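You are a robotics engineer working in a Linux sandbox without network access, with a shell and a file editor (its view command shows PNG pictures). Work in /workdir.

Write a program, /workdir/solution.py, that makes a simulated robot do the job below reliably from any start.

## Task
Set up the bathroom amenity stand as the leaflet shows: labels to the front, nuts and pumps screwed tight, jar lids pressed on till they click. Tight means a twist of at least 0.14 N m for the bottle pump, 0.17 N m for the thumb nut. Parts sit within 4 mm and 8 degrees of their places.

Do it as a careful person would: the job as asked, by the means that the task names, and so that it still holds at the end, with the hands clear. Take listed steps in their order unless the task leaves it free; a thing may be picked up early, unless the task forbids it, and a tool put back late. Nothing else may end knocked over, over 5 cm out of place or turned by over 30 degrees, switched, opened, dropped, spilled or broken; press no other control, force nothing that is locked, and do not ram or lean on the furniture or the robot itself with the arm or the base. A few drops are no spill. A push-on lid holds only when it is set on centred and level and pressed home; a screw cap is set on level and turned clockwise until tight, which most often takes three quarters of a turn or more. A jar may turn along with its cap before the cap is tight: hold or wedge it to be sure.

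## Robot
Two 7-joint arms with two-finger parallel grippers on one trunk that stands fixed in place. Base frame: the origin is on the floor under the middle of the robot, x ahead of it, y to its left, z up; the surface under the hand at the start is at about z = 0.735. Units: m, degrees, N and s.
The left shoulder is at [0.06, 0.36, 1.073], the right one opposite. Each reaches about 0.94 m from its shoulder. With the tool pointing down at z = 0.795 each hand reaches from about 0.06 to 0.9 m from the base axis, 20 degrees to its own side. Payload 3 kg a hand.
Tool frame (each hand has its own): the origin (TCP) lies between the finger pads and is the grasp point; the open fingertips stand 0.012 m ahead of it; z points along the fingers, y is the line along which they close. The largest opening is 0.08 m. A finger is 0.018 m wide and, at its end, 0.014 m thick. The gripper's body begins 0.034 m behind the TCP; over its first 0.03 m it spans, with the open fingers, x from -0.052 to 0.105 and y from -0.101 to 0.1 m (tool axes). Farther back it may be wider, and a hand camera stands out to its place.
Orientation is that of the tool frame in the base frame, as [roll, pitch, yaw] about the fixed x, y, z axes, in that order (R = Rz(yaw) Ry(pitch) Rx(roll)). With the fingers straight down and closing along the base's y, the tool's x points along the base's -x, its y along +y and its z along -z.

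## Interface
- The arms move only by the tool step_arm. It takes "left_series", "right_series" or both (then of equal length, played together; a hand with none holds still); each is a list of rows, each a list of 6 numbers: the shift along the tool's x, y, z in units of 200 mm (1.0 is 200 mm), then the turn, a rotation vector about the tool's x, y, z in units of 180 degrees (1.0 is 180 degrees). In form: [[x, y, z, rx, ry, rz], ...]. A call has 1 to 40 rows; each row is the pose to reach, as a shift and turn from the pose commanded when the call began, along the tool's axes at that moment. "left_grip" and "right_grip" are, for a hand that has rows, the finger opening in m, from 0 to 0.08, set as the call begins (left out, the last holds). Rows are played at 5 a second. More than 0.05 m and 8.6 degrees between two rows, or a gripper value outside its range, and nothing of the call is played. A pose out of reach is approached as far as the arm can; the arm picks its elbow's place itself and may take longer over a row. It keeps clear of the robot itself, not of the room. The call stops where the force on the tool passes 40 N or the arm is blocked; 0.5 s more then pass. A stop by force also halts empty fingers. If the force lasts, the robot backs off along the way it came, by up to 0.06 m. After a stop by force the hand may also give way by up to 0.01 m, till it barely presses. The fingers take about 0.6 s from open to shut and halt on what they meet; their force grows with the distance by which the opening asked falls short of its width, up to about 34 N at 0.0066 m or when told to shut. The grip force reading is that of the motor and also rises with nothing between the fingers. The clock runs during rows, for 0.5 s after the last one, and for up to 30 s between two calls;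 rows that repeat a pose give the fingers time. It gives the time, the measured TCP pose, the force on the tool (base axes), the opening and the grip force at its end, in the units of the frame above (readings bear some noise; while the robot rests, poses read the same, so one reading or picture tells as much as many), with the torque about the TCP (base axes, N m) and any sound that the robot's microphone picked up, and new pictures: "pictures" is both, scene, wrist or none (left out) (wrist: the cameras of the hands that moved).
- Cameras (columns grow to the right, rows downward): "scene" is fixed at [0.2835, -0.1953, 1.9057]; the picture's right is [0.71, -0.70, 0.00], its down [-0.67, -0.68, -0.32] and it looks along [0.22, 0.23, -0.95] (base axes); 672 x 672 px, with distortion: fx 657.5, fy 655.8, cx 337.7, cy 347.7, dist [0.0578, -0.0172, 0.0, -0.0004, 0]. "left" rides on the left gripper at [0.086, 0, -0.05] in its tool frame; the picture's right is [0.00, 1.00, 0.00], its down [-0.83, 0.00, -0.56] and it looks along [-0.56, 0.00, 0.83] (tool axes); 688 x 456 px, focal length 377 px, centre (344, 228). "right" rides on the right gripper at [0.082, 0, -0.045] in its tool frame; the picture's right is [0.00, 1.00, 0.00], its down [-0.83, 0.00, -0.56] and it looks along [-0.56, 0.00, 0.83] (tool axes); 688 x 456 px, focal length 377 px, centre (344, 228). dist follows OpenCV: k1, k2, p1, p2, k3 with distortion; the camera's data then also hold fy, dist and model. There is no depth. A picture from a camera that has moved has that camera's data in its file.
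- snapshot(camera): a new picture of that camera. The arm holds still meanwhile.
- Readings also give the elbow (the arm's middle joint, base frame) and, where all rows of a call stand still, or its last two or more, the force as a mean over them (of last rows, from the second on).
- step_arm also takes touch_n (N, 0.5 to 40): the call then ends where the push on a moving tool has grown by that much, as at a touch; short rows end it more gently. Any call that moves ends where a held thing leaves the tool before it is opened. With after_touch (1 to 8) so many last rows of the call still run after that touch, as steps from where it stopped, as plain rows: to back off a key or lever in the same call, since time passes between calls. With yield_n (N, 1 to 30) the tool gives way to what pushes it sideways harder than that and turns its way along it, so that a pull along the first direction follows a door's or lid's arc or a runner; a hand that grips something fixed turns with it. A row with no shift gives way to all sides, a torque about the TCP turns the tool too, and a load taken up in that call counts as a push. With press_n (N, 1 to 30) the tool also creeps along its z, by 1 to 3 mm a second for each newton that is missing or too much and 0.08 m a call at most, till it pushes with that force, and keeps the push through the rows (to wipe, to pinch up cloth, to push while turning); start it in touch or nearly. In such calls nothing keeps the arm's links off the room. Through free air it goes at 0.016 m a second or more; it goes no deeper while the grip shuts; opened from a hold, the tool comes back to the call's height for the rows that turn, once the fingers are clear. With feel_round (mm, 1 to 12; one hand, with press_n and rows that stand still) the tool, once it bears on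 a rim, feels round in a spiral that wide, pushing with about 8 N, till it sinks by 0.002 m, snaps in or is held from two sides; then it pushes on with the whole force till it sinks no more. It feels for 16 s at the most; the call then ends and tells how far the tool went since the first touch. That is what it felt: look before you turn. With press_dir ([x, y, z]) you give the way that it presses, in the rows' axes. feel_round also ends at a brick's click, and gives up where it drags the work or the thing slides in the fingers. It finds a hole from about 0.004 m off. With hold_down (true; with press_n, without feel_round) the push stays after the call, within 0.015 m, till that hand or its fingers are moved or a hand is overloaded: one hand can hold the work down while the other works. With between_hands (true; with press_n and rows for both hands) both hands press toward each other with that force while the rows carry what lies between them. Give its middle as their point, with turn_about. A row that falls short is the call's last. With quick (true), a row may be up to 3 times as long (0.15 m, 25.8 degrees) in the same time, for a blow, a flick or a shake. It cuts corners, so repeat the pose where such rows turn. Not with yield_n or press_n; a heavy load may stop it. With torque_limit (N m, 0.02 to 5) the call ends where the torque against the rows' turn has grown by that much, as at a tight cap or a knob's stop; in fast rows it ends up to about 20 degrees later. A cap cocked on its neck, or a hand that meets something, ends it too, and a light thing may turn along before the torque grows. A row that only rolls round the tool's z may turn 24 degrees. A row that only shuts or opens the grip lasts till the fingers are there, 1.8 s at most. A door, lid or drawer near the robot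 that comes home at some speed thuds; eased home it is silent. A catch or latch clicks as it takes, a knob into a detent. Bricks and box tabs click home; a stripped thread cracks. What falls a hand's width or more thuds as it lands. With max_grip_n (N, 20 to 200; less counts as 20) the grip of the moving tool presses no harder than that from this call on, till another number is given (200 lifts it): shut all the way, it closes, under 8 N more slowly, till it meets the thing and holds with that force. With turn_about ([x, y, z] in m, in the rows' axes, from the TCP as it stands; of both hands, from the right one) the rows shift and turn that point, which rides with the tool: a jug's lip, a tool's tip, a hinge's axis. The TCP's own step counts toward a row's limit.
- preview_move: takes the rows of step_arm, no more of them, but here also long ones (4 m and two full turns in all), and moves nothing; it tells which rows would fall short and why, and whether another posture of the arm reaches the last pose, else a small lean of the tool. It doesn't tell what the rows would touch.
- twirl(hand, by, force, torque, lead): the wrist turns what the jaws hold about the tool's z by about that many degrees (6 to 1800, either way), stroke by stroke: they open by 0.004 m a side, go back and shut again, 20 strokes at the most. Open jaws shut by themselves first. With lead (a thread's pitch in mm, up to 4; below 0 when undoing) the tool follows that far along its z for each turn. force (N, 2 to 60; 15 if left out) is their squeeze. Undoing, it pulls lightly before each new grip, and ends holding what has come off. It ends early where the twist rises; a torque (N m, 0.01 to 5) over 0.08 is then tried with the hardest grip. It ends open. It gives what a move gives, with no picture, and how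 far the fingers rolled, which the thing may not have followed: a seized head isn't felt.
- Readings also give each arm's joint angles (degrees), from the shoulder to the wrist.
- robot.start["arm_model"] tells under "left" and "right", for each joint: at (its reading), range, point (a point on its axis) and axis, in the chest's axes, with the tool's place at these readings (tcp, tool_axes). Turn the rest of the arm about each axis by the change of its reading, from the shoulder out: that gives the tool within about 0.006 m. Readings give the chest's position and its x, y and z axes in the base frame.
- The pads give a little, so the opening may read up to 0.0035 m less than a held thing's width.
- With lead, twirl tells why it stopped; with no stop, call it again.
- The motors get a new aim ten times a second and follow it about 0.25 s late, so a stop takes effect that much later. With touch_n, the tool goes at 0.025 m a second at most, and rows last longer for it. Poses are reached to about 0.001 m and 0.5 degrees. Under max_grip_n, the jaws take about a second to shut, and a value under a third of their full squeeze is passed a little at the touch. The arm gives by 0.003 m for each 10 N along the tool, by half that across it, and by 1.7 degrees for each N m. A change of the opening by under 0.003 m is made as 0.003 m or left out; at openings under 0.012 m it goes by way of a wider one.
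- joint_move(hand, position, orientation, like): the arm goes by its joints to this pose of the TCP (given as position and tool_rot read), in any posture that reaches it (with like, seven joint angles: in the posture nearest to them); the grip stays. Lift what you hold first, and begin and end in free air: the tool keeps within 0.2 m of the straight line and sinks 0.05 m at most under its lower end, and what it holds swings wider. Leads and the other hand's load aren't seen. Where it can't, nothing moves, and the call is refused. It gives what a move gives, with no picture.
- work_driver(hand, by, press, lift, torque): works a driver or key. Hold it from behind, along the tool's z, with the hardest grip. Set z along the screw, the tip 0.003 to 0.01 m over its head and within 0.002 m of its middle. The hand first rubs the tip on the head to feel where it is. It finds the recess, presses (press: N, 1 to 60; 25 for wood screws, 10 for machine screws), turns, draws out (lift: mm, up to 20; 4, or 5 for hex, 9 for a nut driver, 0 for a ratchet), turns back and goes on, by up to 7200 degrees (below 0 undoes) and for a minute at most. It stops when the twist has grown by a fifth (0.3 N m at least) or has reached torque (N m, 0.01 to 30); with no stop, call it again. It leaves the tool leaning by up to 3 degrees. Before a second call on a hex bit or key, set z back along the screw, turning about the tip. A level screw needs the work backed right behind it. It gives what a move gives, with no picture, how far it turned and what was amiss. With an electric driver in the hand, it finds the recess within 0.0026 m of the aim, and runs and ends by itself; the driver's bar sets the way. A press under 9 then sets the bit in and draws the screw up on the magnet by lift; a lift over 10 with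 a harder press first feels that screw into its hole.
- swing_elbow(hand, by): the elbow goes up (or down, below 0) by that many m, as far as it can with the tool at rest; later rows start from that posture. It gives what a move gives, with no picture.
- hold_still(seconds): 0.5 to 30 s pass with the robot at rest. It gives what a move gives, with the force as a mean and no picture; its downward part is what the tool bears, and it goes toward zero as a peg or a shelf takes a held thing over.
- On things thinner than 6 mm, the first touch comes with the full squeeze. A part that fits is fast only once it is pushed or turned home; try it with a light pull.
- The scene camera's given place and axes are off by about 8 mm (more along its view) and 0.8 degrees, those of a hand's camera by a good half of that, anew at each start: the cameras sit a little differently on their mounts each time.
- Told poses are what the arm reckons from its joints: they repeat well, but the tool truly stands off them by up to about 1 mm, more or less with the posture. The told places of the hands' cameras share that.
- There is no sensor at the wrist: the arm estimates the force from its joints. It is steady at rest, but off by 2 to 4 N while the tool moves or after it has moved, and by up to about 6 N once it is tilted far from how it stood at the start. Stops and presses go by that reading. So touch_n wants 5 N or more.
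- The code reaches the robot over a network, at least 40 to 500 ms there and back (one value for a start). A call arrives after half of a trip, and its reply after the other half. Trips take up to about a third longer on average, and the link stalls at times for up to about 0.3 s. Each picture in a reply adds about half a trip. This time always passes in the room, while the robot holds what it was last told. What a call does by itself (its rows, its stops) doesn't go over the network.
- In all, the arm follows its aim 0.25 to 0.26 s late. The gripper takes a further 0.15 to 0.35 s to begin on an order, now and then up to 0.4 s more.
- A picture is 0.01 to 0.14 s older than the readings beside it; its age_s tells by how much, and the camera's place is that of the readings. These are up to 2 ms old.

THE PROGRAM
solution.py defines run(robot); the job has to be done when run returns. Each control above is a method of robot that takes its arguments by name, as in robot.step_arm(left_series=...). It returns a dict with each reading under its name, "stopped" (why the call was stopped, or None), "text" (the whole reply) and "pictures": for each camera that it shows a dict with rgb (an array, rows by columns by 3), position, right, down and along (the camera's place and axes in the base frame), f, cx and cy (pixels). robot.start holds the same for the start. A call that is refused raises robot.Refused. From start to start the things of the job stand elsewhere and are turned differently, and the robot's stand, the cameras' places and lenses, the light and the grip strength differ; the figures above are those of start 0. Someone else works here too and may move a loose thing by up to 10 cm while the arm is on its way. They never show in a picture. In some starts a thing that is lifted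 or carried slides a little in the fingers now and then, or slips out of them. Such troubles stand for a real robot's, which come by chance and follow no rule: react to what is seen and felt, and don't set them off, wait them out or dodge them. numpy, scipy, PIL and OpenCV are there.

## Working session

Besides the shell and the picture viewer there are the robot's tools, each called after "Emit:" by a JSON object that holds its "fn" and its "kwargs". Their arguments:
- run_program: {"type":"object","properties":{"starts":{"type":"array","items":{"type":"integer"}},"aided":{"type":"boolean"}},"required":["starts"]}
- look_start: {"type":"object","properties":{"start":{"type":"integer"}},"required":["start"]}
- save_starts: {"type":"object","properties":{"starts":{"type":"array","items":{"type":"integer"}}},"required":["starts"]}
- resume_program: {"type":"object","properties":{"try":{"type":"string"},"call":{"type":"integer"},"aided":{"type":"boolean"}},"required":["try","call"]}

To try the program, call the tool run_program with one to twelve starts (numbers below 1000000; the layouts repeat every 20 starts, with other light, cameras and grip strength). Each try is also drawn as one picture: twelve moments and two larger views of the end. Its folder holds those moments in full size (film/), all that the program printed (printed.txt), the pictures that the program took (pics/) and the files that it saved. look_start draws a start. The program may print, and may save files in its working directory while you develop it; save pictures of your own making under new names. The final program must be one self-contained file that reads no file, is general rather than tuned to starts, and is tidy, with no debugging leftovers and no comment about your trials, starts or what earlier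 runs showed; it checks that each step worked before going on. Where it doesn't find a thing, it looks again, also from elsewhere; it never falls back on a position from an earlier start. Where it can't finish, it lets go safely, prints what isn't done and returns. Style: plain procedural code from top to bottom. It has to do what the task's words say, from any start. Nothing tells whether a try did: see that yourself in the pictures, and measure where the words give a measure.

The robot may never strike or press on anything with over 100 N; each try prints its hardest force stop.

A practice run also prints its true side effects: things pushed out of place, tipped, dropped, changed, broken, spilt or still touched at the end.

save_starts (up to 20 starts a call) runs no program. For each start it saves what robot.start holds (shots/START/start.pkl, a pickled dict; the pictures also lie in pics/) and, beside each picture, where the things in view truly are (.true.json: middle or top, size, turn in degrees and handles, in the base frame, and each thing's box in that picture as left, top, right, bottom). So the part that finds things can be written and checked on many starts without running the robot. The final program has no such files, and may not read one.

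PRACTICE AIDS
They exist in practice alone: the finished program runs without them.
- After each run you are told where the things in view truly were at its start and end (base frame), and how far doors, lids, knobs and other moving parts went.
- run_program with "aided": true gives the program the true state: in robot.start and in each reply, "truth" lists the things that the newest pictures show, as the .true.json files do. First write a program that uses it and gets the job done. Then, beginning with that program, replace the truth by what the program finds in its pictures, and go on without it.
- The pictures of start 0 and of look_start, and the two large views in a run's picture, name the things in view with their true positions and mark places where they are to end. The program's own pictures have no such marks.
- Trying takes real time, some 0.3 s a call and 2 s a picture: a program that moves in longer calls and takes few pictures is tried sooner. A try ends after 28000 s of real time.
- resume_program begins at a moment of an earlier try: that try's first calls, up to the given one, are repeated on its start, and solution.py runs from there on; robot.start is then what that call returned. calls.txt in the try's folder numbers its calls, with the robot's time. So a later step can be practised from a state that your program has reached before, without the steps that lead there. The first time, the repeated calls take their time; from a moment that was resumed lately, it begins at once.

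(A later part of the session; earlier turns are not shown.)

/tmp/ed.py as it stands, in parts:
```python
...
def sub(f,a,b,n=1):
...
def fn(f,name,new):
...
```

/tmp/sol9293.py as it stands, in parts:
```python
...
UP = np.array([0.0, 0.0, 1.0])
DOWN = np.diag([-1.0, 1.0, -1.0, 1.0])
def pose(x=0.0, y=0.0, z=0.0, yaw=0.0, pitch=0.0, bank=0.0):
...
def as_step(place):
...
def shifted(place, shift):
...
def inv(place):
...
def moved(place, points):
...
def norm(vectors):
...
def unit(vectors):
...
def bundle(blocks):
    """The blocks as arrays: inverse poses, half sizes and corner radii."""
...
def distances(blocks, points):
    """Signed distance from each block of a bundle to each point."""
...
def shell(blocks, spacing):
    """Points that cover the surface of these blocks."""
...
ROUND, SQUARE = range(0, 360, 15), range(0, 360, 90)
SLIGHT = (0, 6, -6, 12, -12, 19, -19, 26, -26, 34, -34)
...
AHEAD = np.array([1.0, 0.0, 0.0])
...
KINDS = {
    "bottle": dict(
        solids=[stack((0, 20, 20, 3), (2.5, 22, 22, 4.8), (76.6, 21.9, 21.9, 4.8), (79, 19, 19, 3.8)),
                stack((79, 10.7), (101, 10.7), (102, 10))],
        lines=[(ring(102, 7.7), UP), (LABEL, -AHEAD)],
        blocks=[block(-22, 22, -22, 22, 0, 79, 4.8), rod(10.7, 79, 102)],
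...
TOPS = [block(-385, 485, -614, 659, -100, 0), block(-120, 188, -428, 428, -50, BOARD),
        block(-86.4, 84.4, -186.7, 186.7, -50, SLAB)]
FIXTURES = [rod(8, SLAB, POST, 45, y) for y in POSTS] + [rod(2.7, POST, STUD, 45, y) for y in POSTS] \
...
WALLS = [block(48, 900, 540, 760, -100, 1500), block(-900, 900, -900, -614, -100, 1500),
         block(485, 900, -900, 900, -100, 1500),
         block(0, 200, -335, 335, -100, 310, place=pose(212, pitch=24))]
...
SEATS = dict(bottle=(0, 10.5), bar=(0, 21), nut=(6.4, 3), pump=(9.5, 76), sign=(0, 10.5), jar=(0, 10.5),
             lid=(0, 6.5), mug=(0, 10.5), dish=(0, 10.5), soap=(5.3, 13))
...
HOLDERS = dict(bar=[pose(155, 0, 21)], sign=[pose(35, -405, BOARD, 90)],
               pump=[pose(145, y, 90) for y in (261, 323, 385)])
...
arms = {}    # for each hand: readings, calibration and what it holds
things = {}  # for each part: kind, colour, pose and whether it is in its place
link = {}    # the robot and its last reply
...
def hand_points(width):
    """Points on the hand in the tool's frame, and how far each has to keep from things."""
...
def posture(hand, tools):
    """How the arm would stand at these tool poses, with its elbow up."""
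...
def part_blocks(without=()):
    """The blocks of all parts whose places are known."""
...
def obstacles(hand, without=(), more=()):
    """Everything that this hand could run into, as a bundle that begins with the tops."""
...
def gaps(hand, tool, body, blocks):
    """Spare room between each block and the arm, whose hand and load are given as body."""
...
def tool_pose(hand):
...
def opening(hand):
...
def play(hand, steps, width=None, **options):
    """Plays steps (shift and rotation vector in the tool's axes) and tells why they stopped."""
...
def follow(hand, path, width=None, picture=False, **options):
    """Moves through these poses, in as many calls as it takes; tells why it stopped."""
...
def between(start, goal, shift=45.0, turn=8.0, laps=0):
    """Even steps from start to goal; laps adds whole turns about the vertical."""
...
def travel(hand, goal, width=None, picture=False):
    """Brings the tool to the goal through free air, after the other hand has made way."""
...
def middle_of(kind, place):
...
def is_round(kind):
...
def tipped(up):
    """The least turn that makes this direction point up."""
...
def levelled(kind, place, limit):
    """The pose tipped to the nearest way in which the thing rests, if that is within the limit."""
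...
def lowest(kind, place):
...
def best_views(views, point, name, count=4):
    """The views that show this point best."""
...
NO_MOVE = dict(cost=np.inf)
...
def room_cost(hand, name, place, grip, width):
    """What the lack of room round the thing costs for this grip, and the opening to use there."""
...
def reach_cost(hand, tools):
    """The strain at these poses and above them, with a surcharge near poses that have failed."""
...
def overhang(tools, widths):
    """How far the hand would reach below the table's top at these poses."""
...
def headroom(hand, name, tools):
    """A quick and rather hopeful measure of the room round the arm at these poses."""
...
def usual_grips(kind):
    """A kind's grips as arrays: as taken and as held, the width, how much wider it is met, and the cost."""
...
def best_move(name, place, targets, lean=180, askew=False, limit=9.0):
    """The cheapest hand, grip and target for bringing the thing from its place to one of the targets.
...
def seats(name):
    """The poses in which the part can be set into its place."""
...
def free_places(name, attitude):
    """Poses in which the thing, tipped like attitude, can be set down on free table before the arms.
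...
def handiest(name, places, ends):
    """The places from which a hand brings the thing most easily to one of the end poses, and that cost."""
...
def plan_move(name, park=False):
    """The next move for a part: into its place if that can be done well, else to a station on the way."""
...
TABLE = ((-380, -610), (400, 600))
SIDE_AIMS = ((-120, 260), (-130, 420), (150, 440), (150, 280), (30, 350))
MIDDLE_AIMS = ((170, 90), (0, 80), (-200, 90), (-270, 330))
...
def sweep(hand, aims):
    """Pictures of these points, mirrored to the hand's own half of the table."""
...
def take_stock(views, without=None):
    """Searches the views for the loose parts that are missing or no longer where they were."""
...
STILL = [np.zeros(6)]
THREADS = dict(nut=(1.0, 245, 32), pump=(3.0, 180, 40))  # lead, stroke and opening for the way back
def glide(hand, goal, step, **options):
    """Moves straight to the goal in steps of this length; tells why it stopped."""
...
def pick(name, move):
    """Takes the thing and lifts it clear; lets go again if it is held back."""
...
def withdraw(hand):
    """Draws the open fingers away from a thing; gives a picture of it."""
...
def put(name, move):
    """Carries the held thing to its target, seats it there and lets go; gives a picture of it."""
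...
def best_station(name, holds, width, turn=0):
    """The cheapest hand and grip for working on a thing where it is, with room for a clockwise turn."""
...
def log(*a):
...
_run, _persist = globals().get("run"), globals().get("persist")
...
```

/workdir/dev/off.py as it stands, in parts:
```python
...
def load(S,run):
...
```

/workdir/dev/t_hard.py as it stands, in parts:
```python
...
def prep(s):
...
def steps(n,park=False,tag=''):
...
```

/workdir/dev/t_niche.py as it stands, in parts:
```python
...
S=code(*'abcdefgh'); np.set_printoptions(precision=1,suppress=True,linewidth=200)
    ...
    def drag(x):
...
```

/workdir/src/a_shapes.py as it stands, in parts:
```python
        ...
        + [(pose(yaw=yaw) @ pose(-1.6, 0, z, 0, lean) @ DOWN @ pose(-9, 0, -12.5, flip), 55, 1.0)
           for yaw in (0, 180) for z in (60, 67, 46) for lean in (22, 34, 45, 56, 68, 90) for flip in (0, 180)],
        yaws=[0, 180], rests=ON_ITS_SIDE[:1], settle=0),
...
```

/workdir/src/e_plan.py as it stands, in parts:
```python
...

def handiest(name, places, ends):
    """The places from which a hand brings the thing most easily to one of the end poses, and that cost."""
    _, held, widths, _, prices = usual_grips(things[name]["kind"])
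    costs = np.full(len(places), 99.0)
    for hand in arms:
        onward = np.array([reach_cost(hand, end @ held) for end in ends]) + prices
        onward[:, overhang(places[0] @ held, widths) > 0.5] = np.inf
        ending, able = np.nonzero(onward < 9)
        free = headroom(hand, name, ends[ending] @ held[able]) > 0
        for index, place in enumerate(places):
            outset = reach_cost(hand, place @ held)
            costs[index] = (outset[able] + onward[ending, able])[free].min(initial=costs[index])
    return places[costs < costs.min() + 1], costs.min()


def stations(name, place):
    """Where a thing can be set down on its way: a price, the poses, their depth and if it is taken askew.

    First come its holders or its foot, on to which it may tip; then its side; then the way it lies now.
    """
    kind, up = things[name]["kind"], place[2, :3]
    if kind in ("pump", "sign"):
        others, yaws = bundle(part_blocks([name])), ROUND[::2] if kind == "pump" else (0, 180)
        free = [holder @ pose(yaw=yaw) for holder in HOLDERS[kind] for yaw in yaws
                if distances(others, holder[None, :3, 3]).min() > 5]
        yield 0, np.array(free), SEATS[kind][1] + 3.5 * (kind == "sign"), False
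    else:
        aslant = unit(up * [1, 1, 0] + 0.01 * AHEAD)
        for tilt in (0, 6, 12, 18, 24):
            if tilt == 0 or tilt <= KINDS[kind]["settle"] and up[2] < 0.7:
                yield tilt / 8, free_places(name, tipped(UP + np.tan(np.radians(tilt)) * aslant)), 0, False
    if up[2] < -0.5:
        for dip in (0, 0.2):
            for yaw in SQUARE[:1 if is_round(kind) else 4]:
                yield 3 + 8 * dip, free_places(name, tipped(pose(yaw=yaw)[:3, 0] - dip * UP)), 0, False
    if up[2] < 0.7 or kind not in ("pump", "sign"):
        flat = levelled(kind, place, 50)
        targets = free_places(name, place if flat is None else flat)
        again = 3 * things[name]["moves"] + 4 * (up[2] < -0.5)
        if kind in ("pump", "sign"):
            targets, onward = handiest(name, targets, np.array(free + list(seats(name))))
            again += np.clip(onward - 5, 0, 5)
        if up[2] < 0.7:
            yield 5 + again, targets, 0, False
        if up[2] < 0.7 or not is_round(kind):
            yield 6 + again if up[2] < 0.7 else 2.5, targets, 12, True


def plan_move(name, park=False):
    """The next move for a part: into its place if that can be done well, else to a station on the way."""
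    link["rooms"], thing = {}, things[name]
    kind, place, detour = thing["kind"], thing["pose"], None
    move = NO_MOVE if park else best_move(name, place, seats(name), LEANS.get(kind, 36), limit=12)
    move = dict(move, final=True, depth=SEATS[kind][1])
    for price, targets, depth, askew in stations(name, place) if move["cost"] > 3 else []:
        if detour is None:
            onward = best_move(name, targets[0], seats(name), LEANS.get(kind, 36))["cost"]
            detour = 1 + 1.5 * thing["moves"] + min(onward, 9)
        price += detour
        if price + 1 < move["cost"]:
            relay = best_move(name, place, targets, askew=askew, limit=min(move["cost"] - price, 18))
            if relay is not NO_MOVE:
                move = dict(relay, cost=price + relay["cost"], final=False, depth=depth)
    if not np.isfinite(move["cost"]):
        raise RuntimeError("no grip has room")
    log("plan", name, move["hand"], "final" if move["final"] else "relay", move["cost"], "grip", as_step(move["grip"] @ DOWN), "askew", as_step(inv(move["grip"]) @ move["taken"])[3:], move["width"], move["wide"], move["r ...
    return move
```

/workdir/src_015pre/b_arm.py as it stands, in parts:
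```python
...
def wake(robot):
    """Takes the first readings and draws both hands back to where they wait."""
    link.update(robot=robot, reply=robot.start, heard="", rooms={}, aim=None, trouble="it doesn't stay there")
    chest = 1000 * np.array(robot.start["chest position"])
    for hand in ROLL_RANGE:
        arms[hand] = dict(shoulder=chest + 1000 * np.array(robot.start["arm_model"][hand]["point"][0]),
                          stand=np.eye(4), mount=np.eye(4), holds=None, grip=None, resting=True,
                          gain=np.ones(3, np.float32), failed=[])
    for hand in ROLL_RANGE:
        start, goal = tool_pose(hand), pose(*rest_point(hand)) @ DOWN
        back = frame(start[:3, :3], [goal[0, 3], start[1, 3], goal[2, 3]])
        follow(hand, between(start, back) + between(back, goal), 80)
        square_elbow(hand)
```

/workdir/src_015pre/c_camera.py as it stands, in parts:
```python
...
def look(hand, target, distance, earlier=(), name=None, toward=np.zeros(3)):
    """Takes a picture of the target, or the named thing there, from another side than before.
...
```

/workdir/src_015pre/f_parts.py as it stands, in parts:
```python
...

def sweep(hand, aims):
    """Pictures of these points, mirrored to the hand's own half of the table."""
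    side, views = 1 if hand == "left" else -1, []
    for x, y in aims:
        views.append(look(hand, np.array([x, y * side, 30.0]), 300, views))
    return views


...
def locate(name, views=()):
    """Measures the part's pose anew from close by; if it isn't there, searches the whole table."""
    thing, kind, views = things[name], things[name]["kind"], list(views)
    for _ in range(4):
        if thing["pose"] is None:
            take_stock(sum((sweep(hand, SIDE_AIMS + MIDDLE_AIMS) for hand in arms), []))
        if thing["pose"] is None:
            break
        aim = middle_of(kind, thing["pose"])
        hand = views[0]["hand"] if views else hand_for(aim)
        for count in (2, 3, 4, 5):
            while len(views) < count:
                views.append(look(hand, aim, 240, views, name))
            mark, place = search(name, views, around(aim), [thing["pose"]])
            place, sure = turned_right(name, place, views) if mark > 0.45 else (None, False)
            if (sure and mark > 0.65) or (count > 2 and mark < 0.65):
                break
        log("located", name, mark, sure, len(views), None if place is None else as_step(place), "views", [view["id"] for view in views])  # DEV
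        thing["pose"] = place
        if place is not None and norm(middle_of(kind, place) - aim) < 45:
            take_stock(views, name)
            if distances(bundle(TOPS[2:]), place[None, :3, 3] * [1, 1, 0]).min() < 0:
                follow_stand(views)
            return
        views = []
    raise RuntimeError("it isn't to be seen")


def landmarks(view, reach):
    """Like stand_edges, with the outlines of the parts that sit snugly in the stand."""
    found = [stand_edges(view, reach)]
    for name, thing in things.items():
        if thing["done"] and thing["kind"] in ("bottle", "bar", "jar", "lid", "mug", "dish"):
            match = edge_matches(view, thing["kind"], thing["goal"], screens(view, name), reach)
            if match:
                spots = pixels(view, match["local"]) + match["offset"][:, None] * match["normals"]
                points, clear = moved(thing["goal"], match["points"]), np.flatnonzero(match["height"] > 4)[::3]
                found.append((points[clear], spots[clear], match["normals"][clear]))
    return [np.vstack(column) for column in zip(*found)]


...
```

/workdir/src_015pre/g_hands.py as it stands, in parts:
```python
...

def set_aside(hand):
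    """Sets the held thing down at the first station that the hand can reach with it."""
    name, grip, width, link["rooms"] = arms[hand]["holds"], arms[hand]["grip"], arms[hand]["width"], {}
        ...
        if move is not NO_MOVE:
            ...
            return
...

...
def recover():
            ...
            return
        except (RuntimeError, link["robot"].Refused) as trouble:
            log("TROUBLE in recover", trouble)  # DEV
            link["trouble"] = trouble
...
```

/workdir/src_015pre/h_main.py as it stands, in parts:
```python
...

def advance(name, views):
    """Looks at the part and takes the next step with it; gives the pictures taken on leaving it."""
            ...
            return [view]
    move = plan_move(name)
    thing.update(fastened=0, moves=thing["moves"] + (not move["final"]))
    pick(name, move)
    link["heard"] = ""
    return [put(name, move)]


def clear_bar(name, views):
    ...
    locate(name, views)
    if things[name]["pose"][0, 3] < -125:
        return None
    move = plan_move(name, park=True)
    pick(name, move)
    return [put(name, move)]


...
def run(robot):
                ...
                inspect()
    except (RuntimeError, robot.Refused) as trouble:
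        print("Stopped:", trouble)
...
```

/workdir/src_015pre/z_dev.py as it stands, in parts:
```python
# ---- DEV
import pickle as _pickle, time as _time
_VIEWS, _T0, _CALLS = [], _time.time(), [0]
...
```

```bash
cd /workdir; python3 -c "
import pickle;s=pickle.load(open('shots/0/start.pkl','rb'));print(s['arm_model']['left']['range'],s['arm_model']['right']['range'])"; cat > /tmp/t2.py <<'EOF'
import sys; sys.path.insert(0,'/workdir/dev')
from t_fall import *
n='sign'
for s in (7,8):
    prep(s)
    for m,t in S.things.items():
        if m==n: break
        t['pose']=t['goal']
    for hand in ['right']:
      for yaw,e in ((0,S.seats(n)[0]),(0,S.shifted(S.HOLDERS['sign'][0],S.UP*0)),(180,S.HOLDERS['sign'][0])):
       for flip in (0,180):
        out=[]
        for lean in (22,34,45,56,68):
            g=S.pose(yaw=yaw)@S.pose(-1.6,0,67,0,lean)@S.DOWN@S.pose(-9,0,-12.5,flip)
            S.link['rooms']={}
            p=S.posture(hand,e@g)
            out.append(f"{lean}: {S.reach_cost(hand,(e@g)[None])[0]:.1f} r{S.room_cost(hand,n,e,g,55)[0]:.1f} (sp{p['span']:.0f} ro{p['roll']:.0f} tw{p['twist']:.0f} f{p['fold']:.0f})")
        print(s,hand[0],e[1,3],yaw,flip,' | '.join(out))
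    p=S.pose(-170,-250,0,100,90); p=S.shifted(p,-S.lowest('sign',p)*S.UP)
    T=S.free_places(n,p); print(len(T)); T,c=S.handiest(n,T,np.array([S.HOLDERS['sign'][0]@S.pose(yaw=y) for y in (0,180)]+list(S.seats(n)))); print(len(T),c)
    for q in T[:4]:
        S.things[n]['pose']=q; S.link['rooms']={}
        print(S.as_step(q).round(), S.best_move(n,q,S.seats(n),70,limit=18)['cost'])
EOF
cd dev; OMP_NUM_THREADS=1 python3 /tmp/t2.py
```

```text
[[-164.0, 164.0], [-99.0, 99.0], [-164.0, 164.0], [6.0, 174.0], [-164.0, 164.0], [-33.0, 179.0], [-209.0, 119.0]] [[-164.0, 164.0], [-99.0, 99.0], [-164.0, 164.0], [6.0, 174.0], [-164.0, 164.0], [-33.0, 179.0], [-209.0, 119.0]]
7 r -138.2 0 0 22: 1.1 r3.2 (sp690 ro-21 tw6 f81) | 34: inf r1.9 (sp734 ro-23 tw7 f107) | 45: inf r1.9 (sp773 ro-24 tw10 f117) | 56: inf r1.9 (sp810 ro-25 tw15 f126) | 68: inf r1.9 (sp846 ro-29 tw23 f135)
7 r -138.2 0 180 22: 1.1 r3.2 (sp690 ro159 tw6 f81) | 34: inf r1.9 (sp734 ro157 tw7 f107) | 45: inf r1.9 (sp773 ro156 tw10 f117) | 56: inf r1.9 (sp810 ro155 tw15 f126) | 68: inf rinf (sp846 ro151 tw23 f135)
7 r -405.0 0 0 22: 1.0 r0.0 (sp541 ro64 tw22 f44) | 34: 1.7 r0.0 (sp555 ro55 tw31 f53) | 45: 2.4 r0.7 (sp570 ro50 tw37 f63) | 56: 3.1 rinf (sp586 ro46 tw41 f73) | 68: 4.0 rinf (sp605 ro44 tw45 f84)
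7 r -405.0 0 180 22: inf r0.0 (sp541 ro-116 tw22 f44) | 34: inf r1.0 (sp555 ro-125 tw31 f53) | 45: inf rinf (sp570 ro-130 tw37 f63) | 56: inf rinf (sp586 ro-134 tw41 f73) | 68: inf rinf (sp605 ro224 tw45 f84)
7 r -405.0 180 0 22: 1.0 r0.0 (sp532 ro-68 tw23 f41) | 34: 1.7 r1.4 (sp543 ro-59 tw33 f49) | 45: 2.4 rinf (sp554 ro-52 tw40 f58) | 56: 3.1 rinf (sp568 ro-47 tw44 f68) | 68: 4.0 rinf (sp585 ro-43 tw47 f79)
7 r -405.0 180 180 22: 1.0 r0.0 (sp532 ro112 tw23 f41) | 34: 1.7 r1.4 (sp543 ro121 tw33 f49) | 45: 2.4 rinf (sp554 ro128 tw40 f58) | 56: 3.1 rinf (sp568 ro133 tw44 f68) | 68: 4.0 rinf (sp585 ro137 tw47 f79)
48
39 6.7614540515167745
[-276.  -61.    2.   -0.   90.   -0.] 8.984872665305444
[-272.  -80.    2.  -24.   88.   24.] 8.661454051516799
[-258.  -93.    2.  -47.   81.   47.] 9.078185648304661
[-208.  -43.    2.  110.   30. -110.] 8.661454051516799
8 r -138.2 0 0 22: 1.0 r3.2 (sp635 ro-7 tw3 f72) | 34: 1.7 r1.9 (sp683 ro-7 tw4 f92) | 45: inf r1.9 (sp726 ro-9 tw4 f119) | 56: inf r1.9 (sp765 ro-9 tw7 f128) | 68: inf rinf (sp804 ro-11 tw13 f138)
8 r -138.2 0 180 22: 1.4 r3.2 (sp635 ro173 tw3 f72) | 34: 2.0 r1.9 (sp683 ro173 tw4 f92) | 45: inf r1.9 (sp726 ro171 tw4 f119) | 56: inf r1.9 (sp765 ro171 tw7 f128) | 68: inf rinf (sp804 ro169 tw13 f138)
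8 r -405.0 0 0 22: 1.0 r0.0 (sp534 ro78 tw25 f36) | 34: 1.7 r0.0 (sp538 ro65 tw36 f43) | 45: 2.4 r0.0 (sp544 ro56 tw44 f51) | 56: 3.1 r1.6 (sp553 ro49 tw49 f61) | 68: 4.0 rinf (sp565 ro43 tw52 f72)
8 r -405.0 0 180 22: 2.1 r0.0 (sp534 ro-102 tw25 f36) | 34: inf r0.5 (sp538 ro-115 tw36 f43) | 45: inf rinf (sp544 ro-124 tw44 f51) | 56: inf rinf (sp553 ro-131 tw49 f61) | 68: inf rinf (sp565 ro223 tw52 f72)
8 r -405.0 180 0 22: 1.0 r0.0 (sp577 ro-56 tw19 f51) | 34: 1.7 r1.4 (sp597 ro-50 tw26 f62) | 45: 2.4 rinf (sp617 ro-47 tw31 f73) | 56: 3.1 rinf (sp638 ro-45 tw35 f83) | 68: 4.0 rinf (sp660 ro-45 tw38 f95)
8 r -405.0 180 180 22: 1.0 r0.0 (sp577 ro124 tw19 f51) | 34: 1.7 r1.4 (sp597 ro130 tw26 f62) | 45: 2.4 rinf (sp617 ro133 tw31 f73) | 56: 3.1 rinf (sp638 ro135 tw35 f83) | 68: 4.0 rinf (sp660 ro135 tw38 f95)
44
39 6.507862217766945
[-316.  140.    2.   -0.   90.   -0.] inf
[-312.  122.    2.  -24.   88.   24.] inf
[-298.  109.    2.  -47.   81.   47.] inf
[-248.  159.    2.  110.   30. -110.] inf
```

```bash
cd /workdir; cat > /tmp/t2.py <<'EOF'
import sys; sys.path.insert(0,'/workdir/dev')
from t_fall import *
n='sign'
for s in (7,8):
    prep(s)
    for m,t in S.things.items():
        if m==n: break
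        t['pose']=t['goal']
    S.log=lambda *a:None
    p=S.pose(-170,-250,0,100,90); S.things[n]['pose']=p=S.shifted(p,-S.lowest('sign',p)*S.UP)
    q=S.plan_move(n)['target']; S.things[n]['pose']=q; print(s,q[:3,3].round(),'top',q[:3,2].round(2),'n',q[:3,0].round(2))
    H=S.HOLDERS['sign'][0]
    for hand in S.arms:
      for yaw in (0,180):
       for flip in (0,180):
        out=[]
        for lean in (22,34,45,56,68):
            g=S.pose(yaw=yaw)@S.pose(-1.6,0,67,0,lean)@S.DOWN@S.pose(-9,0,-12.5,flip)
            if (q@g)[2,2]>0: continue
            S.link['rooms']={}
            ends=np.array([H,H@S.pose(yaw=180)]+list(S.seats(n)))
            out.append(f"{lean}: {S.reach_cost(hand,(q@g)[None])[0]:.1f} r{S.room_cost(hand,n,q,g,55)[0]:.1f} h{S.headroom(hand,n,(q@g)[None])[0]:.0f} o{S.overhang((q@g)[None],55)[0]:.1f} e{S.reach_cost(hand,ends@g).round(0)}")
        if out: print(s,hand[0],yaw,flip,' | '.join(out))
EOF
cd dev; OMP_NUM_THREADS=1 python3 /tmp/t2.py
```

```text
7 [-241. -101.    3.] top [1. 0. 0.] n [ 0.  0. -1.]
7 l 180 0 22: 4.0 rinf h-46 o69.7 e[inf inf  1. inf] | 34: 3.1 rinf h-44 o44.3 e[inf inf  2. inf] | 45: 2.4 rinf h-24 o24.6 e[inf inf  2. inf] | 56: 1.7 rinf h-13 o4.1 e[inf inf inf inf] | 68: 1.0 rinf h-9 o0.0 e[inf inf inf inf]
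7 l 180 180 22: 4.0 rinf h-21 o21.1 e[inf inf  1. inf] | 34: 3.1 rinf h-15 o6.4 e[inf inf  2. inf] | 45: 2.4 rinf h-1 o0.0 e[inf inf  3. inf] | 56: 1.7 r0.0 h12 o0.0 e[inf inf inf inf] | 68: 1.0 r0.0 h26 o0.0 e[inf inf inf inf]
7 r 180 0 22: 4.0 rinf h-46 o69.7 e[1. 1. 1. 1.] | 34: 3.1 rinf h-44 o44.3 e[ 2.  2.  2. inf] | 45: 2.4 rinf h-24 o24.6 e[ 2.  2. inf inf] | 56: 1.7 rinf h-13 o4.1 e[ 3.  3. inf inf] | 68: 1.0 rinf h-9 o0.0 e[ 4.  4. inf inf]
7 r 180 180 22: 4.0 rinf h-21 o21.1 e[ 1. inf  1.  1.] | 34: 3.1 rinf h-15 o6.4 e[ 2. inf  2. inf] | 45: 2.4 rinf h-1 o0.0 e[ 2. inf inf inf] | 56: 1.7 r0.0 h12 o0.0 e[ 3. inf inf inf] | 68: 1.0 r0.0 h26 o0.0 e[ 4. inf inf inf]
8 [-298.  109.    3.] top [0.5 0.9 0. ] n [-0.  0. -1.]
8 l 180 0 22: inf rinf h-46 o69.7 e[inf inf inf inf] | 34: inf rinf h-44 o44.3 e[inf inf inf inf] | 45: 2.4 rinf h-24 o24.6 e[inf inf  3. inf] | 56: 1.7 rinf h-4 o4.1 e[inf inf  4. inf] | 68: 1.0 r0.0 h13 o0.0 e[inf inf  4. inf]
8 l 180 180 22: inf rinf h-21 o21.1 e[inf inf inf inf] | 34: inf rinf h-6 o6.4 e[inf inf inf inf] | 45: 2.4 rinf h-2 o0.0 e[inf inf  3. inf] | 56: 1.7 r0.8 h4 o0.0 e[inf inf  4. inf] | 68: 1.0 r0.0 h13 o0.0 e[inf inf inf inf]
8 r 180 0 22: 5.3 rinf h-46 o69.7 e[ 1.  1. inf  1.] | 34: 4.0 rinf h-44 o44.3 e[ 2.  2. inf  2.] | 45: 3.2 rinf h-24 o24.6 e[ 2.  2. inf inf] | 56: 2.5 rinf h-4 o4.1 e[ 3.  3. inf inf] | 68: 1.9 r0.0 h13 o0.0 e[ 4.  4. inf inf]
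8 r 180 180 22: 4.4 rinf h-21 o21.1 e[ 1.  2. inf  1.] | 34: 3.1 rinf h-6 o6.4 e[ 2. inf inf  2.] | 45: 2.4 rinf h-2 o0.0 e[ 2. inf inf inf] | 56: 1.7 r0.8 h4 o0.0 e[ 3. inf inf inf] | 68: 1.0 r0.0 h13 o0.0 e[ 4. inf inf inf]
```

```bash
cd /workdir; cat > /tmp/e1.py <<'EOF'
import sys; sys.path.insert(0,'/workdir/dev')
from ed import *
sub('a','''for z in (60, 67, 46) for lean in (22, 34, 45, 56, 68, 90) for flip in (0, 180)],''','''for z in (60, 67, 46) for lean in (40, 47, 56, 68, 90) for flip in (0, 180)],''')
fn('e','handiest','''
def handiest(name, places, ends):
    """The places from which a hand brings the thing most easily to one of the end poses, and that cost."""
    _, held, widths, _, prices = usual_grips(things[name]["kind"])
    able, costs = overhang(places[0] @ held, widths) < 0.5, np.full(len(places), 99.0)
    held, prices = held[able], prices[able]

    def effort(hand, place, spent):
        cost = spent + reach_cost(hand, place @ held)
        best = np.argsort(cost)[:min((cost < 12).sum(), 60)]
        result = np.full(len(held), np.inf)
        result[best] = np.where(headroom(hand, name, place @ held[best]) > 2, cost[best], np.inf)
        return result

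    for hand in arms:
        onward = np.min([effort(hand, end, prices) for end in ends], 0)
        costs = np.minimum(costs, [effort(hand, place, onward).min(initial=99) for place in places])
    return places[costs < costs.min() + 1], costs.min()
''')
fn('e','stations','''
def stations(name, place):
    """Where a thing can be set down on its way: a price, the poses, their depth and if it is taken askew.

    First come its holders or its foot, on to which it may tip; then its side; then the way it lies now.
    """
    kind, up, thin = things[name]["kind"], place[2, :3], things[name]["kind"] in ("pump", "sign")
    if thin:
        others, yaws = bundle(part_blocks([name])), ROUND[::2] if kind == "pump" else (0, 180)
        ends = np.array([holder @ pose(yaw=yaw) for holder in HOLDERS[kind] for yaw in yaws
                         if distances(others, holder[None, :3, 3]).min() > 5])
        yield 0, ends, SEATS[kind][1] + 3.5 * (kind == "sign"), False
    if not thin or kind == "sign" and up[2] < 0.7:
        aslant = unit(up * [1, 1, 0] + 0.01 * AHEAD)
        for tilt in (0, 6, 12, 18, 24):
            if tilt == 0 or tilt <= KINDS[kind]["settle"] and up[2] < 0.7:
                ends = free_places(name, tipped(UP + np.tan(np.radians(tilt)) * aslant))
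                yield tilt / 8 + thin, ends, 0, False
    if up[2] < -0.5:
        for dip in (0, 0.2):
            for yaw in SQUARE[:1 if is_round(kind) else 4]:
                yield 3 + 8 * dip, free_places(name, tipped(pose(yaw=yaw)[:3, 0] - dip * UP)), 0, False
    if up[2] < 0.7 or not thin:
        flat = levelled(kind, place, 50)
        targets = free_places(name, place if flat is None else flat)
        again = 3 * things[name]["moves"] + 4 * (up[2] < -0.5)
        if thin:
            targets, onward = handiest(name, targets, np.vstack([ends, seats(name)[:12 * (kind == "pump")]]))
            again += np.clip(onward - 5, 0, 5)
        if up[2] < 0.7:
            yield 5 + again, targets, 0, False
        if up[2] < 0.7 or not is_round(kind):
            yield 6 + again if up[2] < 0.7 else 2.5, targets, 12, True
''')
sub('e','''handiest(name, targets, np.vstack([ends, seats(name)[:12 * (kind == "pump")]]))''','''handiest(name, targets, ends)''')
EOF
python3 /tmp/e1.py; cat > /tmp/t1.py <<'EOF'
import sys; sys.path.insert(0,'/workdir/dev')
from t_fall import *
def go(s,n,p):
    prep(s)
    for m,t in S.things.items():
        if m==n: break
        t['pose']=t['goal']
    t=S.things[n]; t['pose']=S.shifted(p,-S.lowest(t['kind'],p)*S.UP)
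    print('world',s,S.arms['left']['stand'][:2,3].round()); steps(n)
for s in (7,8,16,2):
    go(s,'sign',S.pose(-170,-250,0,100+s*40,90))
for s in (7,8,16):
    go(s,'shower gel pump',S.pose(-200,150,0,100+s*40,90))
EOF
cd dev; OMP_NUM_THREADS=1 python3 /tmp/t1.py
```

```text
world 7 [635.  81.]
 sign l relay 9.8 askew [-0.  0. 12.] tilt 90.0 room 28.7/0.8/8.9 span 603 lean 1>1 17s
 sign r relay 9.7 askew [-0.  0.  0.] tilt 0.0 room 42.2/0.1/8.3 span 450 lean 43>47 2s
 sign r final 0.6 askew [-0. -0. -0.] tilt 0.0 room 57.7/53.9/8.3 span 466 lean 6>6 0s
world 8 [ 637. -120.]
 sign r relay 12.0 askew [-1.  0. 32.] tilt 90.0 room 22.5/0.2/0.5 span 362 lean 3>3 13s
 sign r relay 9.9 askew [-0.  0.  0.] tilt 0.0 room 11.6/0.1/8.3 span 582 lean 43>47 2s
 sign r final 0.8 askew [0. 0. 0.] tilt 0.0 room 26.7/54.8/8.3 span 401 lean 0>0 0s
world 16 [687. -20.]
 sign r relay 9.9 askew [-0.  0. 10.] tilt 90.0 room 25.7/0.4/8.8 span 438 lean 4>4 14s
 sign l final 9.0 askew [-0.  0.  0.] tilt 0.0 room 3.7/0.1/8.3 span 621 lean 43>47 2s
world 2 [685. -20.]
 sign r relay 8.9 askew [0. 0. 0.] tilt 90.0 room 54.6/0.1/8.3 span 359 lean 0>0 2s
 sign l final 7.6 askew [ 0. -0.  0.] tilt 0.0 room 20.5/0.1/8.3 span 462 lean 50>40 2s
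world 7 [635.  81.]
 shower gel pump l relay 7.9 askew [0. 0. 0.] tilt 90.0 room 13.4/3.8/8.3 span 338 lean 0>0 4s
 shower gel pump r final 6.0 askew [0. 0. 0.] tilt 0.0 room 36.4/2.6/5.1 span 539 lean 45>45 2s
world 8 [ 637. -120.]
 shower gel pump l relay 8.9 askew [ 2. -0. 23.] tilt 90.0 room 8.3/8.2/8.6 span 431 lean 2>0 24s
 shower gel pump l final 6.0 askew [0. 0. 0.] tilt 0.0 room 38.0/2.6/5.1 span 513 lean 45>45 3s
world 16 [687. -20.]
 shower gel pump l final 6.3 askew [0. 0. 0.] tilt 0.0 room 26.7/1.1/5.1 span 552 lean 45>45 3s
```

```bash
cd /workdir; cat > /tmp/e1.py <<'EOF'
import sys; sys.path.insert(0,'/workdir/dev')
from ed import *
sub('e','''        others, yaws = bundle(part_blocks([name])), ROUND[::2] if kind == "pump" else (0, 180)
        ends = np.array([holder @ pose(yaw=yaw) for holder in HOLDERS[kind] for yaw in yaws
                         if distances(others, holder[None, :3, 3]).min() > 5])
''','''        others, yaws = bundle(part_blocks([name])), ROUND[::2] if kind == "pump" else (0, 180)
        free = [holder for holder in HOLDERS[kind] if distances(others, holder[None, :3, 3]).min() > 5]
        ends = np.array([holder @ pose(yaw=yaw) for holder in free or [seats(name)[0]] for yaw in yaws])
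''')
sub('e','''yield 6 + again if up[2] < 0.7 else 2.5, targets, 12, True''','''yield 6 + again + 4 * thin if up[2] < 0.7 else 2.5, targets, 12, True''')
sub('e','''        raise RuntimeError("no grip has room")
    log("plan"''','''        return NO_MOVE
    log("plan"''')
sub('e','''def plan_move(name, park=False):
''','''def plan_drag(name):
    """The level shift that brings a hemmed-in thing farthest into the open."""
    kind, place = things[name]["kind"], things[name]["pose"]
    steps = [top for top in TOPS if top[0][2, 3] + top[1][2] > lowest(kind, place) + 4]
    blocks, best = bundle(steps + FIXTURES + WALLS + part_blocks([name])), (0, None)
    skin = moved(place, shell(KINDS[kind]["blocks"], 8))
    least = np.minimum(distances(blocks, skin).min(1) - 1, 1)
    for yaw in ROUND:
        for length in range(10, 91, 10):
            shift = length * pose(yaw=yaw)[:3, 0]
            room = distances(blocks, skin + shift).min(1)
            if (room < least).any() or (skin + shift)[:, 0].min() < TABLE[0][0] + 40:
                break
            merit = min(room[len(steps):].min(), 100) - 0.1 * shift[0]
            if length >= 30 and merit > best[0]:
                best = merit, shift
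    if best[1] is None:
        raise RuntimeError("no grip has room")
    return best[1]


def plan_move(name, park=False):
''')
sub('g','''def set_aside(hand):''','''def drag(name):
    """Draws a thing that leaves the open hand no room out into the open, under the shut fingertips."""
    kind, place, shift = things[name]["kind"], things[name]["pose"], plan_drag(name)
    top = middle_of(kind, place) * [1, 1, 2] - lowest(kind, place) * UP
    tools = np.array([pose(*top + (3 + abs(lean) / 7) * UP, yaw, lean) @ DOWN @ pose(z=-12.5)
                      for yaw in ROUND for lean in SLIGHT])
    move = best_station(name, inv(place) @ tools, 0)
    hand, tool = move["hand"], place @ move["grip"]
    link["aim"], things[name]["fell"] = (hand, tool), True
    travel(hand, shifted(tool, 60 * UP), 0)
    glide(hand, shifted(tool, 5 * UP), 8)
    if not glide(hand, shifted(tool, -12 * UP), 1.2, touch_n=7):
        raise RuntimeError("the fingers didn't find it")
    blocks, start = obstacles(hand, [name]), tool_pose(hand)
    path = list(itertools.takewhile(lambda step: gaps(hand, step, hand_points(0), blocks).min() > -2,
                                    between(start, shifted(start, shift), 4)))
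    follow(hand, path, press_n=7, press_dir=(-start[2, :3]).tolist())
    things[name]["pose"] = shifted(place, (tool_pose(hand) - start)[:3, 3] * [1, 1, 0])
    log("drag", name, shift, len(path), (tool_pose(hand) - start)[:3, 3])  # DEV
    return withdraw(hand)


def set_aside(hand):''')
sub('h','''    move = plan_move(name)
    thing.update(fastened=0, moves=thing["moves"] + (not move["final"]))
    pick(name, move)
    link["heard"] = ""
    return [put(name, move)]
''','''    return [carry(name)]
''')
sub('h','''def advance(name, views):''','''def carry(name, park=False):
    """Brings the part into its place or a step nearer to it; gives the picture taken on leaving it."""
    move = plan_move(name, park)
    if move is NO_MOVE:
        return drag(name)
    things[name].update(fastened=0, moves=things[name]["moves"] + (not move["final"] and not park))
    pick(name, move)
    link["heard"] = ""
    return put(name, move)


def advance(name, views):''')
sub('h','''    if things[name]["pose"][0, 3] < -125:
        return None
    move = plan_move(name, park=True)
    pick(name, move)
    return [put(name, move)]
''','''    return [carry(name, park=True)] if things[name]["pose"][0, 3] > -125 else []
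''')
sub('h','''        except (RuntimeError, link["robot"].Refused) as trouble:
            log("TROUBLE", name, trouble)  # DEV''','''        except link["mishaps"] as trouble:
            log("TROUBLE", name, trouble, type(trouble) is RuntimeError or _traceback.format_exc())  # DEV''')
sub('h','''except (RuntimeError, robot.Refused) as trouble''','''except link["mishaps"] as trouble''',2)
sub('g','''except (RuntimeError, link["robot"].Refused) as trouble''','''except link["mishaps"] as trouble''')
sub('b','''    link.update(robot=robot, reply=robot.start, heard="", rooms={}, aim=None, trouble="it doesn't stay there")
''','''    link.update(robot=robot, reply=robot.start, heard="", rooms={}, aim=None, trouble="it doesn't stay there",
                mishaps=(RuntimeError, ValueError, IndexError, robot.Refused))
''')
sub('f','''def sweep(hand, aims):
    """Pictures of these points, mirrored to the hand's own half of the table."""
    side, views = 1 if hand == "left" else -1, []
    for x, y in aims:
        views.append(look(hand, np.array([x, y * side, 30.0]), 300, views))
''','''def sweep(hand, aims, toward=np.zeros(3)):
    """Pictures of these points, mirrored to the hand's own half of the table."""
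    side, views = 1 if hand == "left" else -1, []
    for x, y in aims:
        views.append(look(hand, np.array([x, y * side, 30.0]), 300, views, toward=toward))
''')
sub('f','''            take_stock(sum((sweep(hand, SIDE_AIMS + MIDDLE_AIMS) for hand in arms), []))
''','''            thing["steps"] += 2
            toward = 0.5 * pose(yaw=100 * thing["steps"])[:3, 0]
            take_stock(sum((sweep(hand, SIDE_AIMS + MIDDLE_AIMS, toward) for hand in arms), []))
''')
sub('h','''    for name, thing in things.items():
        chosen = best_views(views, middle_of''','''    for name, thing in things.items():
        if thing["pose"] is None: continue  # DEV
        chosen = best_views(views, middle_of''')
sub('z','import pickle as _pickle, time as _time','import pickle as _pickle, time as _time, traceback as _traceback')
EOF
python3 /tmp/e1.py; grep -n "except\|sweep(" src/*.py; sed -n '/^def viewpoints/,/^def look/p' src/c_camera.py
```

```text
src/f_parts.py:22:def sweep(hand, aims, toward=np.zeros(3)):
src/f_parts.py:61:        views += seen + sweep(hand, SIDE_AIMS)
src/f_parts.py:78:            take_stock(sum((sweep(hand, SIDE_AIMS + MIDDLE_AIMS, toward) for hand in arms), []))
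src/g_hands.py:310:        except link["mishaps"] as trouble:
src/h_main.py:62:        except link["mishaps"] as trouble:
src/h_main.py:98:    except link["mishaps"] as trouble:
src/h_main.py:104:        except link["mishaps"] as trouble:
src/z_dev.py:53:    except RuntimeError as e:
src/z_dev.py:64:    except Exception:
def viewpoints(target, distance):
    """Tool poses from which the hand's camera looks at the target."""
    turns = np.array([pose(yaw=yaw, pitch=lean) @ DOWN
                      for yaw in range(0, 360, 20) for lean in (0, 20, -18, -34)])
    return shifted(turns, target - turns[:, :3, :3] @ (LENS + distance * LENS_AXIS))


def look(hand, target, distance, earlier=(), name=None, toward=np.zeros(3)):
```

```bash
cd /workdir; cat > src/z_torture.py <<'EOF'


# ---- DEV torture
_LIMIT = 5500
_go, _follow, _offset, _dropped, _armed = go, follow, offset_from_goal, set(), [None]
_rng = np.random.default_rng(int(_time.time() * 1000) % 2 ** 31)


def go(hand, goal, width=None, picture=False):
    name = arms[hand]["holds"]
    _armed[0] = None
    if name and name not in _dropped and goal[0, 3] > -110:
        _dropped.add(name)
        if _rng.random() < (1 if things[name]["kind"] in ("bar", "sign", "dish", "soap") else 0.6):
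            _armed[0] = name
    _go(hand, goal, width, picture)


def follow(hand, path, width=None, picture=False, **options):
    name, _armed[0] = _armed[0], None
    if not name:
        return _follow(hand, path, width, picture, **options)
    path = [p for a, b in zip([tool_pose(hand)] + path, path) for p in between(a, b, 22, 8)]
    run_ = np.cumsum(np.r_[0, norm(np.diff(np.array(path)[:, :3, 3], axis=0))])
    k = int(np.searchsorted(run_, run_[-1] * _rng.uniform(0.55 if things[name]["kind"] == "bar" else 0.1, 0.97)))
    stopped = _follow(hand, path[:k], width)
    if stopped:
        return stopped
    _follow(hand, path[k:k + 3], min(opening(hand) + 14, 80))
    log("DROP", name, as_step(tool_pose(hand) @ inv(arms[hand]["grip"])))
    play(hand, STILL * 2)
    play(hand, STILL, 0)
    return "dropped for a test"


def offset_from_goal(name):
    aside, above, turn = _offset(name)
    kind = things[name]["kind"]
    if kind in THREADS and aside < 8 and turn < 12 and above < SEATS[kind][0] + 4:
        things[name]["fastened"] = 1
        return 0, 0, 0
    return aside, above, turn


def persist(step, name):
    things[name]["steps"] = max(things[name]["steps"], 5)
    try:
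        _persist(step, name)
    except RuntimeError as e:
        log("GAVE UP", name, e); print("gave up", name, e)
        things[name]["done"] = True
        if "freed" in str(e):
            raise
EOF
cat > /tmp/t1.py <<'EOF'
import sys; sys.path.insert(0,'/workdir/dev')
from t_fall import *
for s in (7,8,16):
  for x,yaw in ((-5,0),(-50,5),(-70,-8)):
    prep(s); n='locking bar'
    for m,t in S.things.items():
        if m==n: break
        t['pose']=t['goal']
    S.log=lambda *a:None
    S.things[n]['pose']=place=S.pose(x,30,S.SLAB,yaw); t0=time.time(); m=S.plan_move(n)
    if m is not S.NO_MOVE: print(s,x,'move',m['cost']); continue
    shift=S.plan_drag(n); kind='bar'
    top = S.middle_of(kind, place) * [1, 1, 2] - S.lowest(kind, place) * S.UP
    tools = np.array([S.pose(*top + (3 + abs(lean) / 7) * S.UP, yaw, lean) @ S.DOWN @ S.pose(z=-12.5) for yaw in S.ROUND for lean in S.SLIGHT])
    for a in S.arms.values(): a['resting']=True
    mv=S.best_station(n,S.inv(place)@tools,0); t=place@mv['grip']
    print(s,x,shift.round(),mv['hand'],round(mv['cost'],1),t[:3,3].round(),t[:3,2].round(2),t[:3,0].round(2),f'{time.time()-t0:.0f}s')
EOF
cd dev; cat t_niche.py | head -20; OMP_NUM_THREADS=1 python3 /tmp/t1.py
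```

```text
"""best achievable clearance for rolled grips and top drags on a lying bottle"""
from off import *
import time
S=code(*'abcdefgh'); np.set_printoptions(precision=1,suppress=True,linewidth=200)
def world(s):
    A,T,wall=pickle.load(open(f'/workdir/dev/world{s}.pkl','rb')); S.arms.clear(); S.arms.update(A); S.things.clear(); S.things.update(T); S.WALLS[3]=wall
    for a in A.values(): a.update(failed=[],holds=None,grip=None,resting=True)
    for t in T.values(): t.update(moves=0,done=False,fastened=False)
    S.link['rooms']={}
def es(f,x0,lo,hi,rng,it=40,n=24):
    x,fx,s=x0,f(x0),0.15
    for _ in range(it):
        X=np.clip(x+rng.normal(size=(n,len(x)))*(hi-lo)*s*rng.random((n,1)),lo,hi); F=[f(y) for y in X]; i=np.argmax(F)
        if F[i]>fx: x,fx=X[i],F[i]
        else: s*=.75
    return fx,x
if __name__=='__main__':
  for s in map(int,sys.argv[1:]):
    world(s); name=[n for n,t in S.things.items() if t['kind']=='bottle' and t['pose'][2,2]<.5][0]; place=S.things[name]['pose']
    for n,t in S.things.items():
7 -5 [-35.  35.   0.] left 0.8 [-5. 30. 51.] [ 0.  0. -1.] [ 1. -0.  0.] 19s
7 -50 [ 0. 90.  0.] left 0.3 [-50.  30.  51.] [ 0.  0. -1.] [-1. -0.  0.] 16s
7 -70 move 7.845675995908479
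8 -5 [-57. -57.   0.] left 0.8 [-5. 30. 51.] [ 0.  0. -1.] [ 1. -0.  0.] 16s
8 -50 [-35. -61.   0.] left 0.3 [-50.  30.  51.] [ 0.  0. -1.] [-1. -0.  0.] 16s
8 -70 move 7.709003362246775
16 -5 [-87. -23.   0.] left 0.8 [-5. 30. 51.] [ 0.  0. -1.] [ 1. -0.  0.] 16s
16 -50 [-87. -23.   0.] left 0.3 [-50.  30.  51.] [ 0.  0. -1.] [-1. -0.  0.] 13s
16 -70 move 6.940962116940847
```

```bash
cd /workdir; cat > /tmp/e1.py <<'EOF'
import sys; sys.path.insert(0,'/workdir/dev')
from ed import *
fn('e','plan_drag','''
def plan_drag(name):
    """The level shift that brings a hemmed-in thing farthest into the open."""
    kind, place = things[name]["kind"], things[name]["pose"]
    steps = [top for top in TOPS if top[0][2, 3] + top[1][2] > lowest(kind, place) + 4]
    blocks = bundle(steps + FIXTURES + WALLS + part_blocks([name]))
    skin = moved(place, shell(KINDS[kind]["blocks"], 8))
    least, best = np.minimum(distances(blocks, skin).min(1) - 1, 1), (np.inf, None)
    for yaw in ROUND:
        for length in range(10, 91, 10):
            shift = length * pose(yaw=yaw)[:3, 0]
            if (distances(blocks, skin + shift).min(1) < least).any() or (skin + shift)[:, 0].min() < -340:
                break
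            above = distances(blocks, skin + shift + 50 * UP).min(1)[len(steps):]
            crowd = np.square(np.maximum(100 - above, 0)).sum() + 10 * (length + shift[0] / 2)
            if length >= 30 and crowd < best[0]:
                best = crowd, shift
    if best[1] is None:
        raise RuntimeError("no grip has room")
    return best[1]
''')
EOF
python3 /tmp/e1.py; cd dev; sed -i 's/for x,yaw in ((-5,0),(-50,5),(-70,-8))/for x,yaw in ((-5,0),(-50,5))/; s/t0=time.time(); m=S.plan_move(n)/t0=time.time(); m=S.NO_MOVE/' /tmp/t1.py;  OMP_NUM_THREADS=1 python3 /tmp/t1.py; (OMP_NUM_THREADS=1 python3 t_flow.py 2 6 > /tmp/f1.txt 2>&1 &  OMP_NUM_THREADS=1 python3 t_flow.py 8 13 >/tmp/f2.txt 2>&1; wait); cat /tmp/f1.txt /tmp/f2.txt
```

```text
7 -5 [-77. -21.   0.] left 0.8 [-5. 30. 51.] [ 0.  0. -1.] [ 1. -0.  0.] 1s
7 -50 [-30.   0.   0.] left 0.3 [-50.  30.  51.] [ 0.  0. -1.] [-1. -0.  0.] 0s
8 -5 [-78. -45.   0.] left 0.8 [-5. 30. 51.] [ 0.  0. -1.] [ 1. -0.  0.] 1s
8 -50 [-40. -69.   0.] left 0.3 [-50.  30.  51.] [ 0.  0. -1.] [-1. -0.  0.] 0s
16 -5 [-87. -23.   0.] left 0.8 [-5. 30. 51.] [ 0.  0. -1.] [ 1. -0.  0.] 1s
16 -50 [-43. -25.   0.] left 0.3 [-50.  30.  51.] [ 0.  0. -1.] [-1. -0.  0.] 0s
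2 [685. -20.] cpu 38 sim 1639: locking bar right relay 8.8; body lotion bottle left relay 16.9; body lotion bottle right final 5.9; right thumb nut left relay 1.0; The stand is set up.
6 [ 635. -120.] cpu 36 sim 1745: locking bar right relay 1.1; shower gel bottle left relay 7.7; shower gel bottle right relay 7.2; right thumb nut left relay 1.0; soap dish left relay 1.6; The stand is set up.
8 [ 637. -120.] cpu 37 sim 1644: locking bar right relay 1.3; body lotion bottle left relay 12.4; body lotion bottle right final 8.3; right thumb nut left relay 1.4; The stand is set up.
13 [686.  29.] cpu 34 sim 1614: locking bar left relay 7.5; shampoo bottle left relay 7.0; shampoo bottle right final 5.7; The stand is set up.
```

```bash
cd /workdir/src; cat [a-h]_*.py z_dev.py z_torture.py > ../solution.py; python3 -m py_compile ../solution.py; python3 -m pyflakes ../solution.py; cd ..; rm -rf src_015pre; cp -r src src_015
```

```text
python3.13: No module named pyflakes
```

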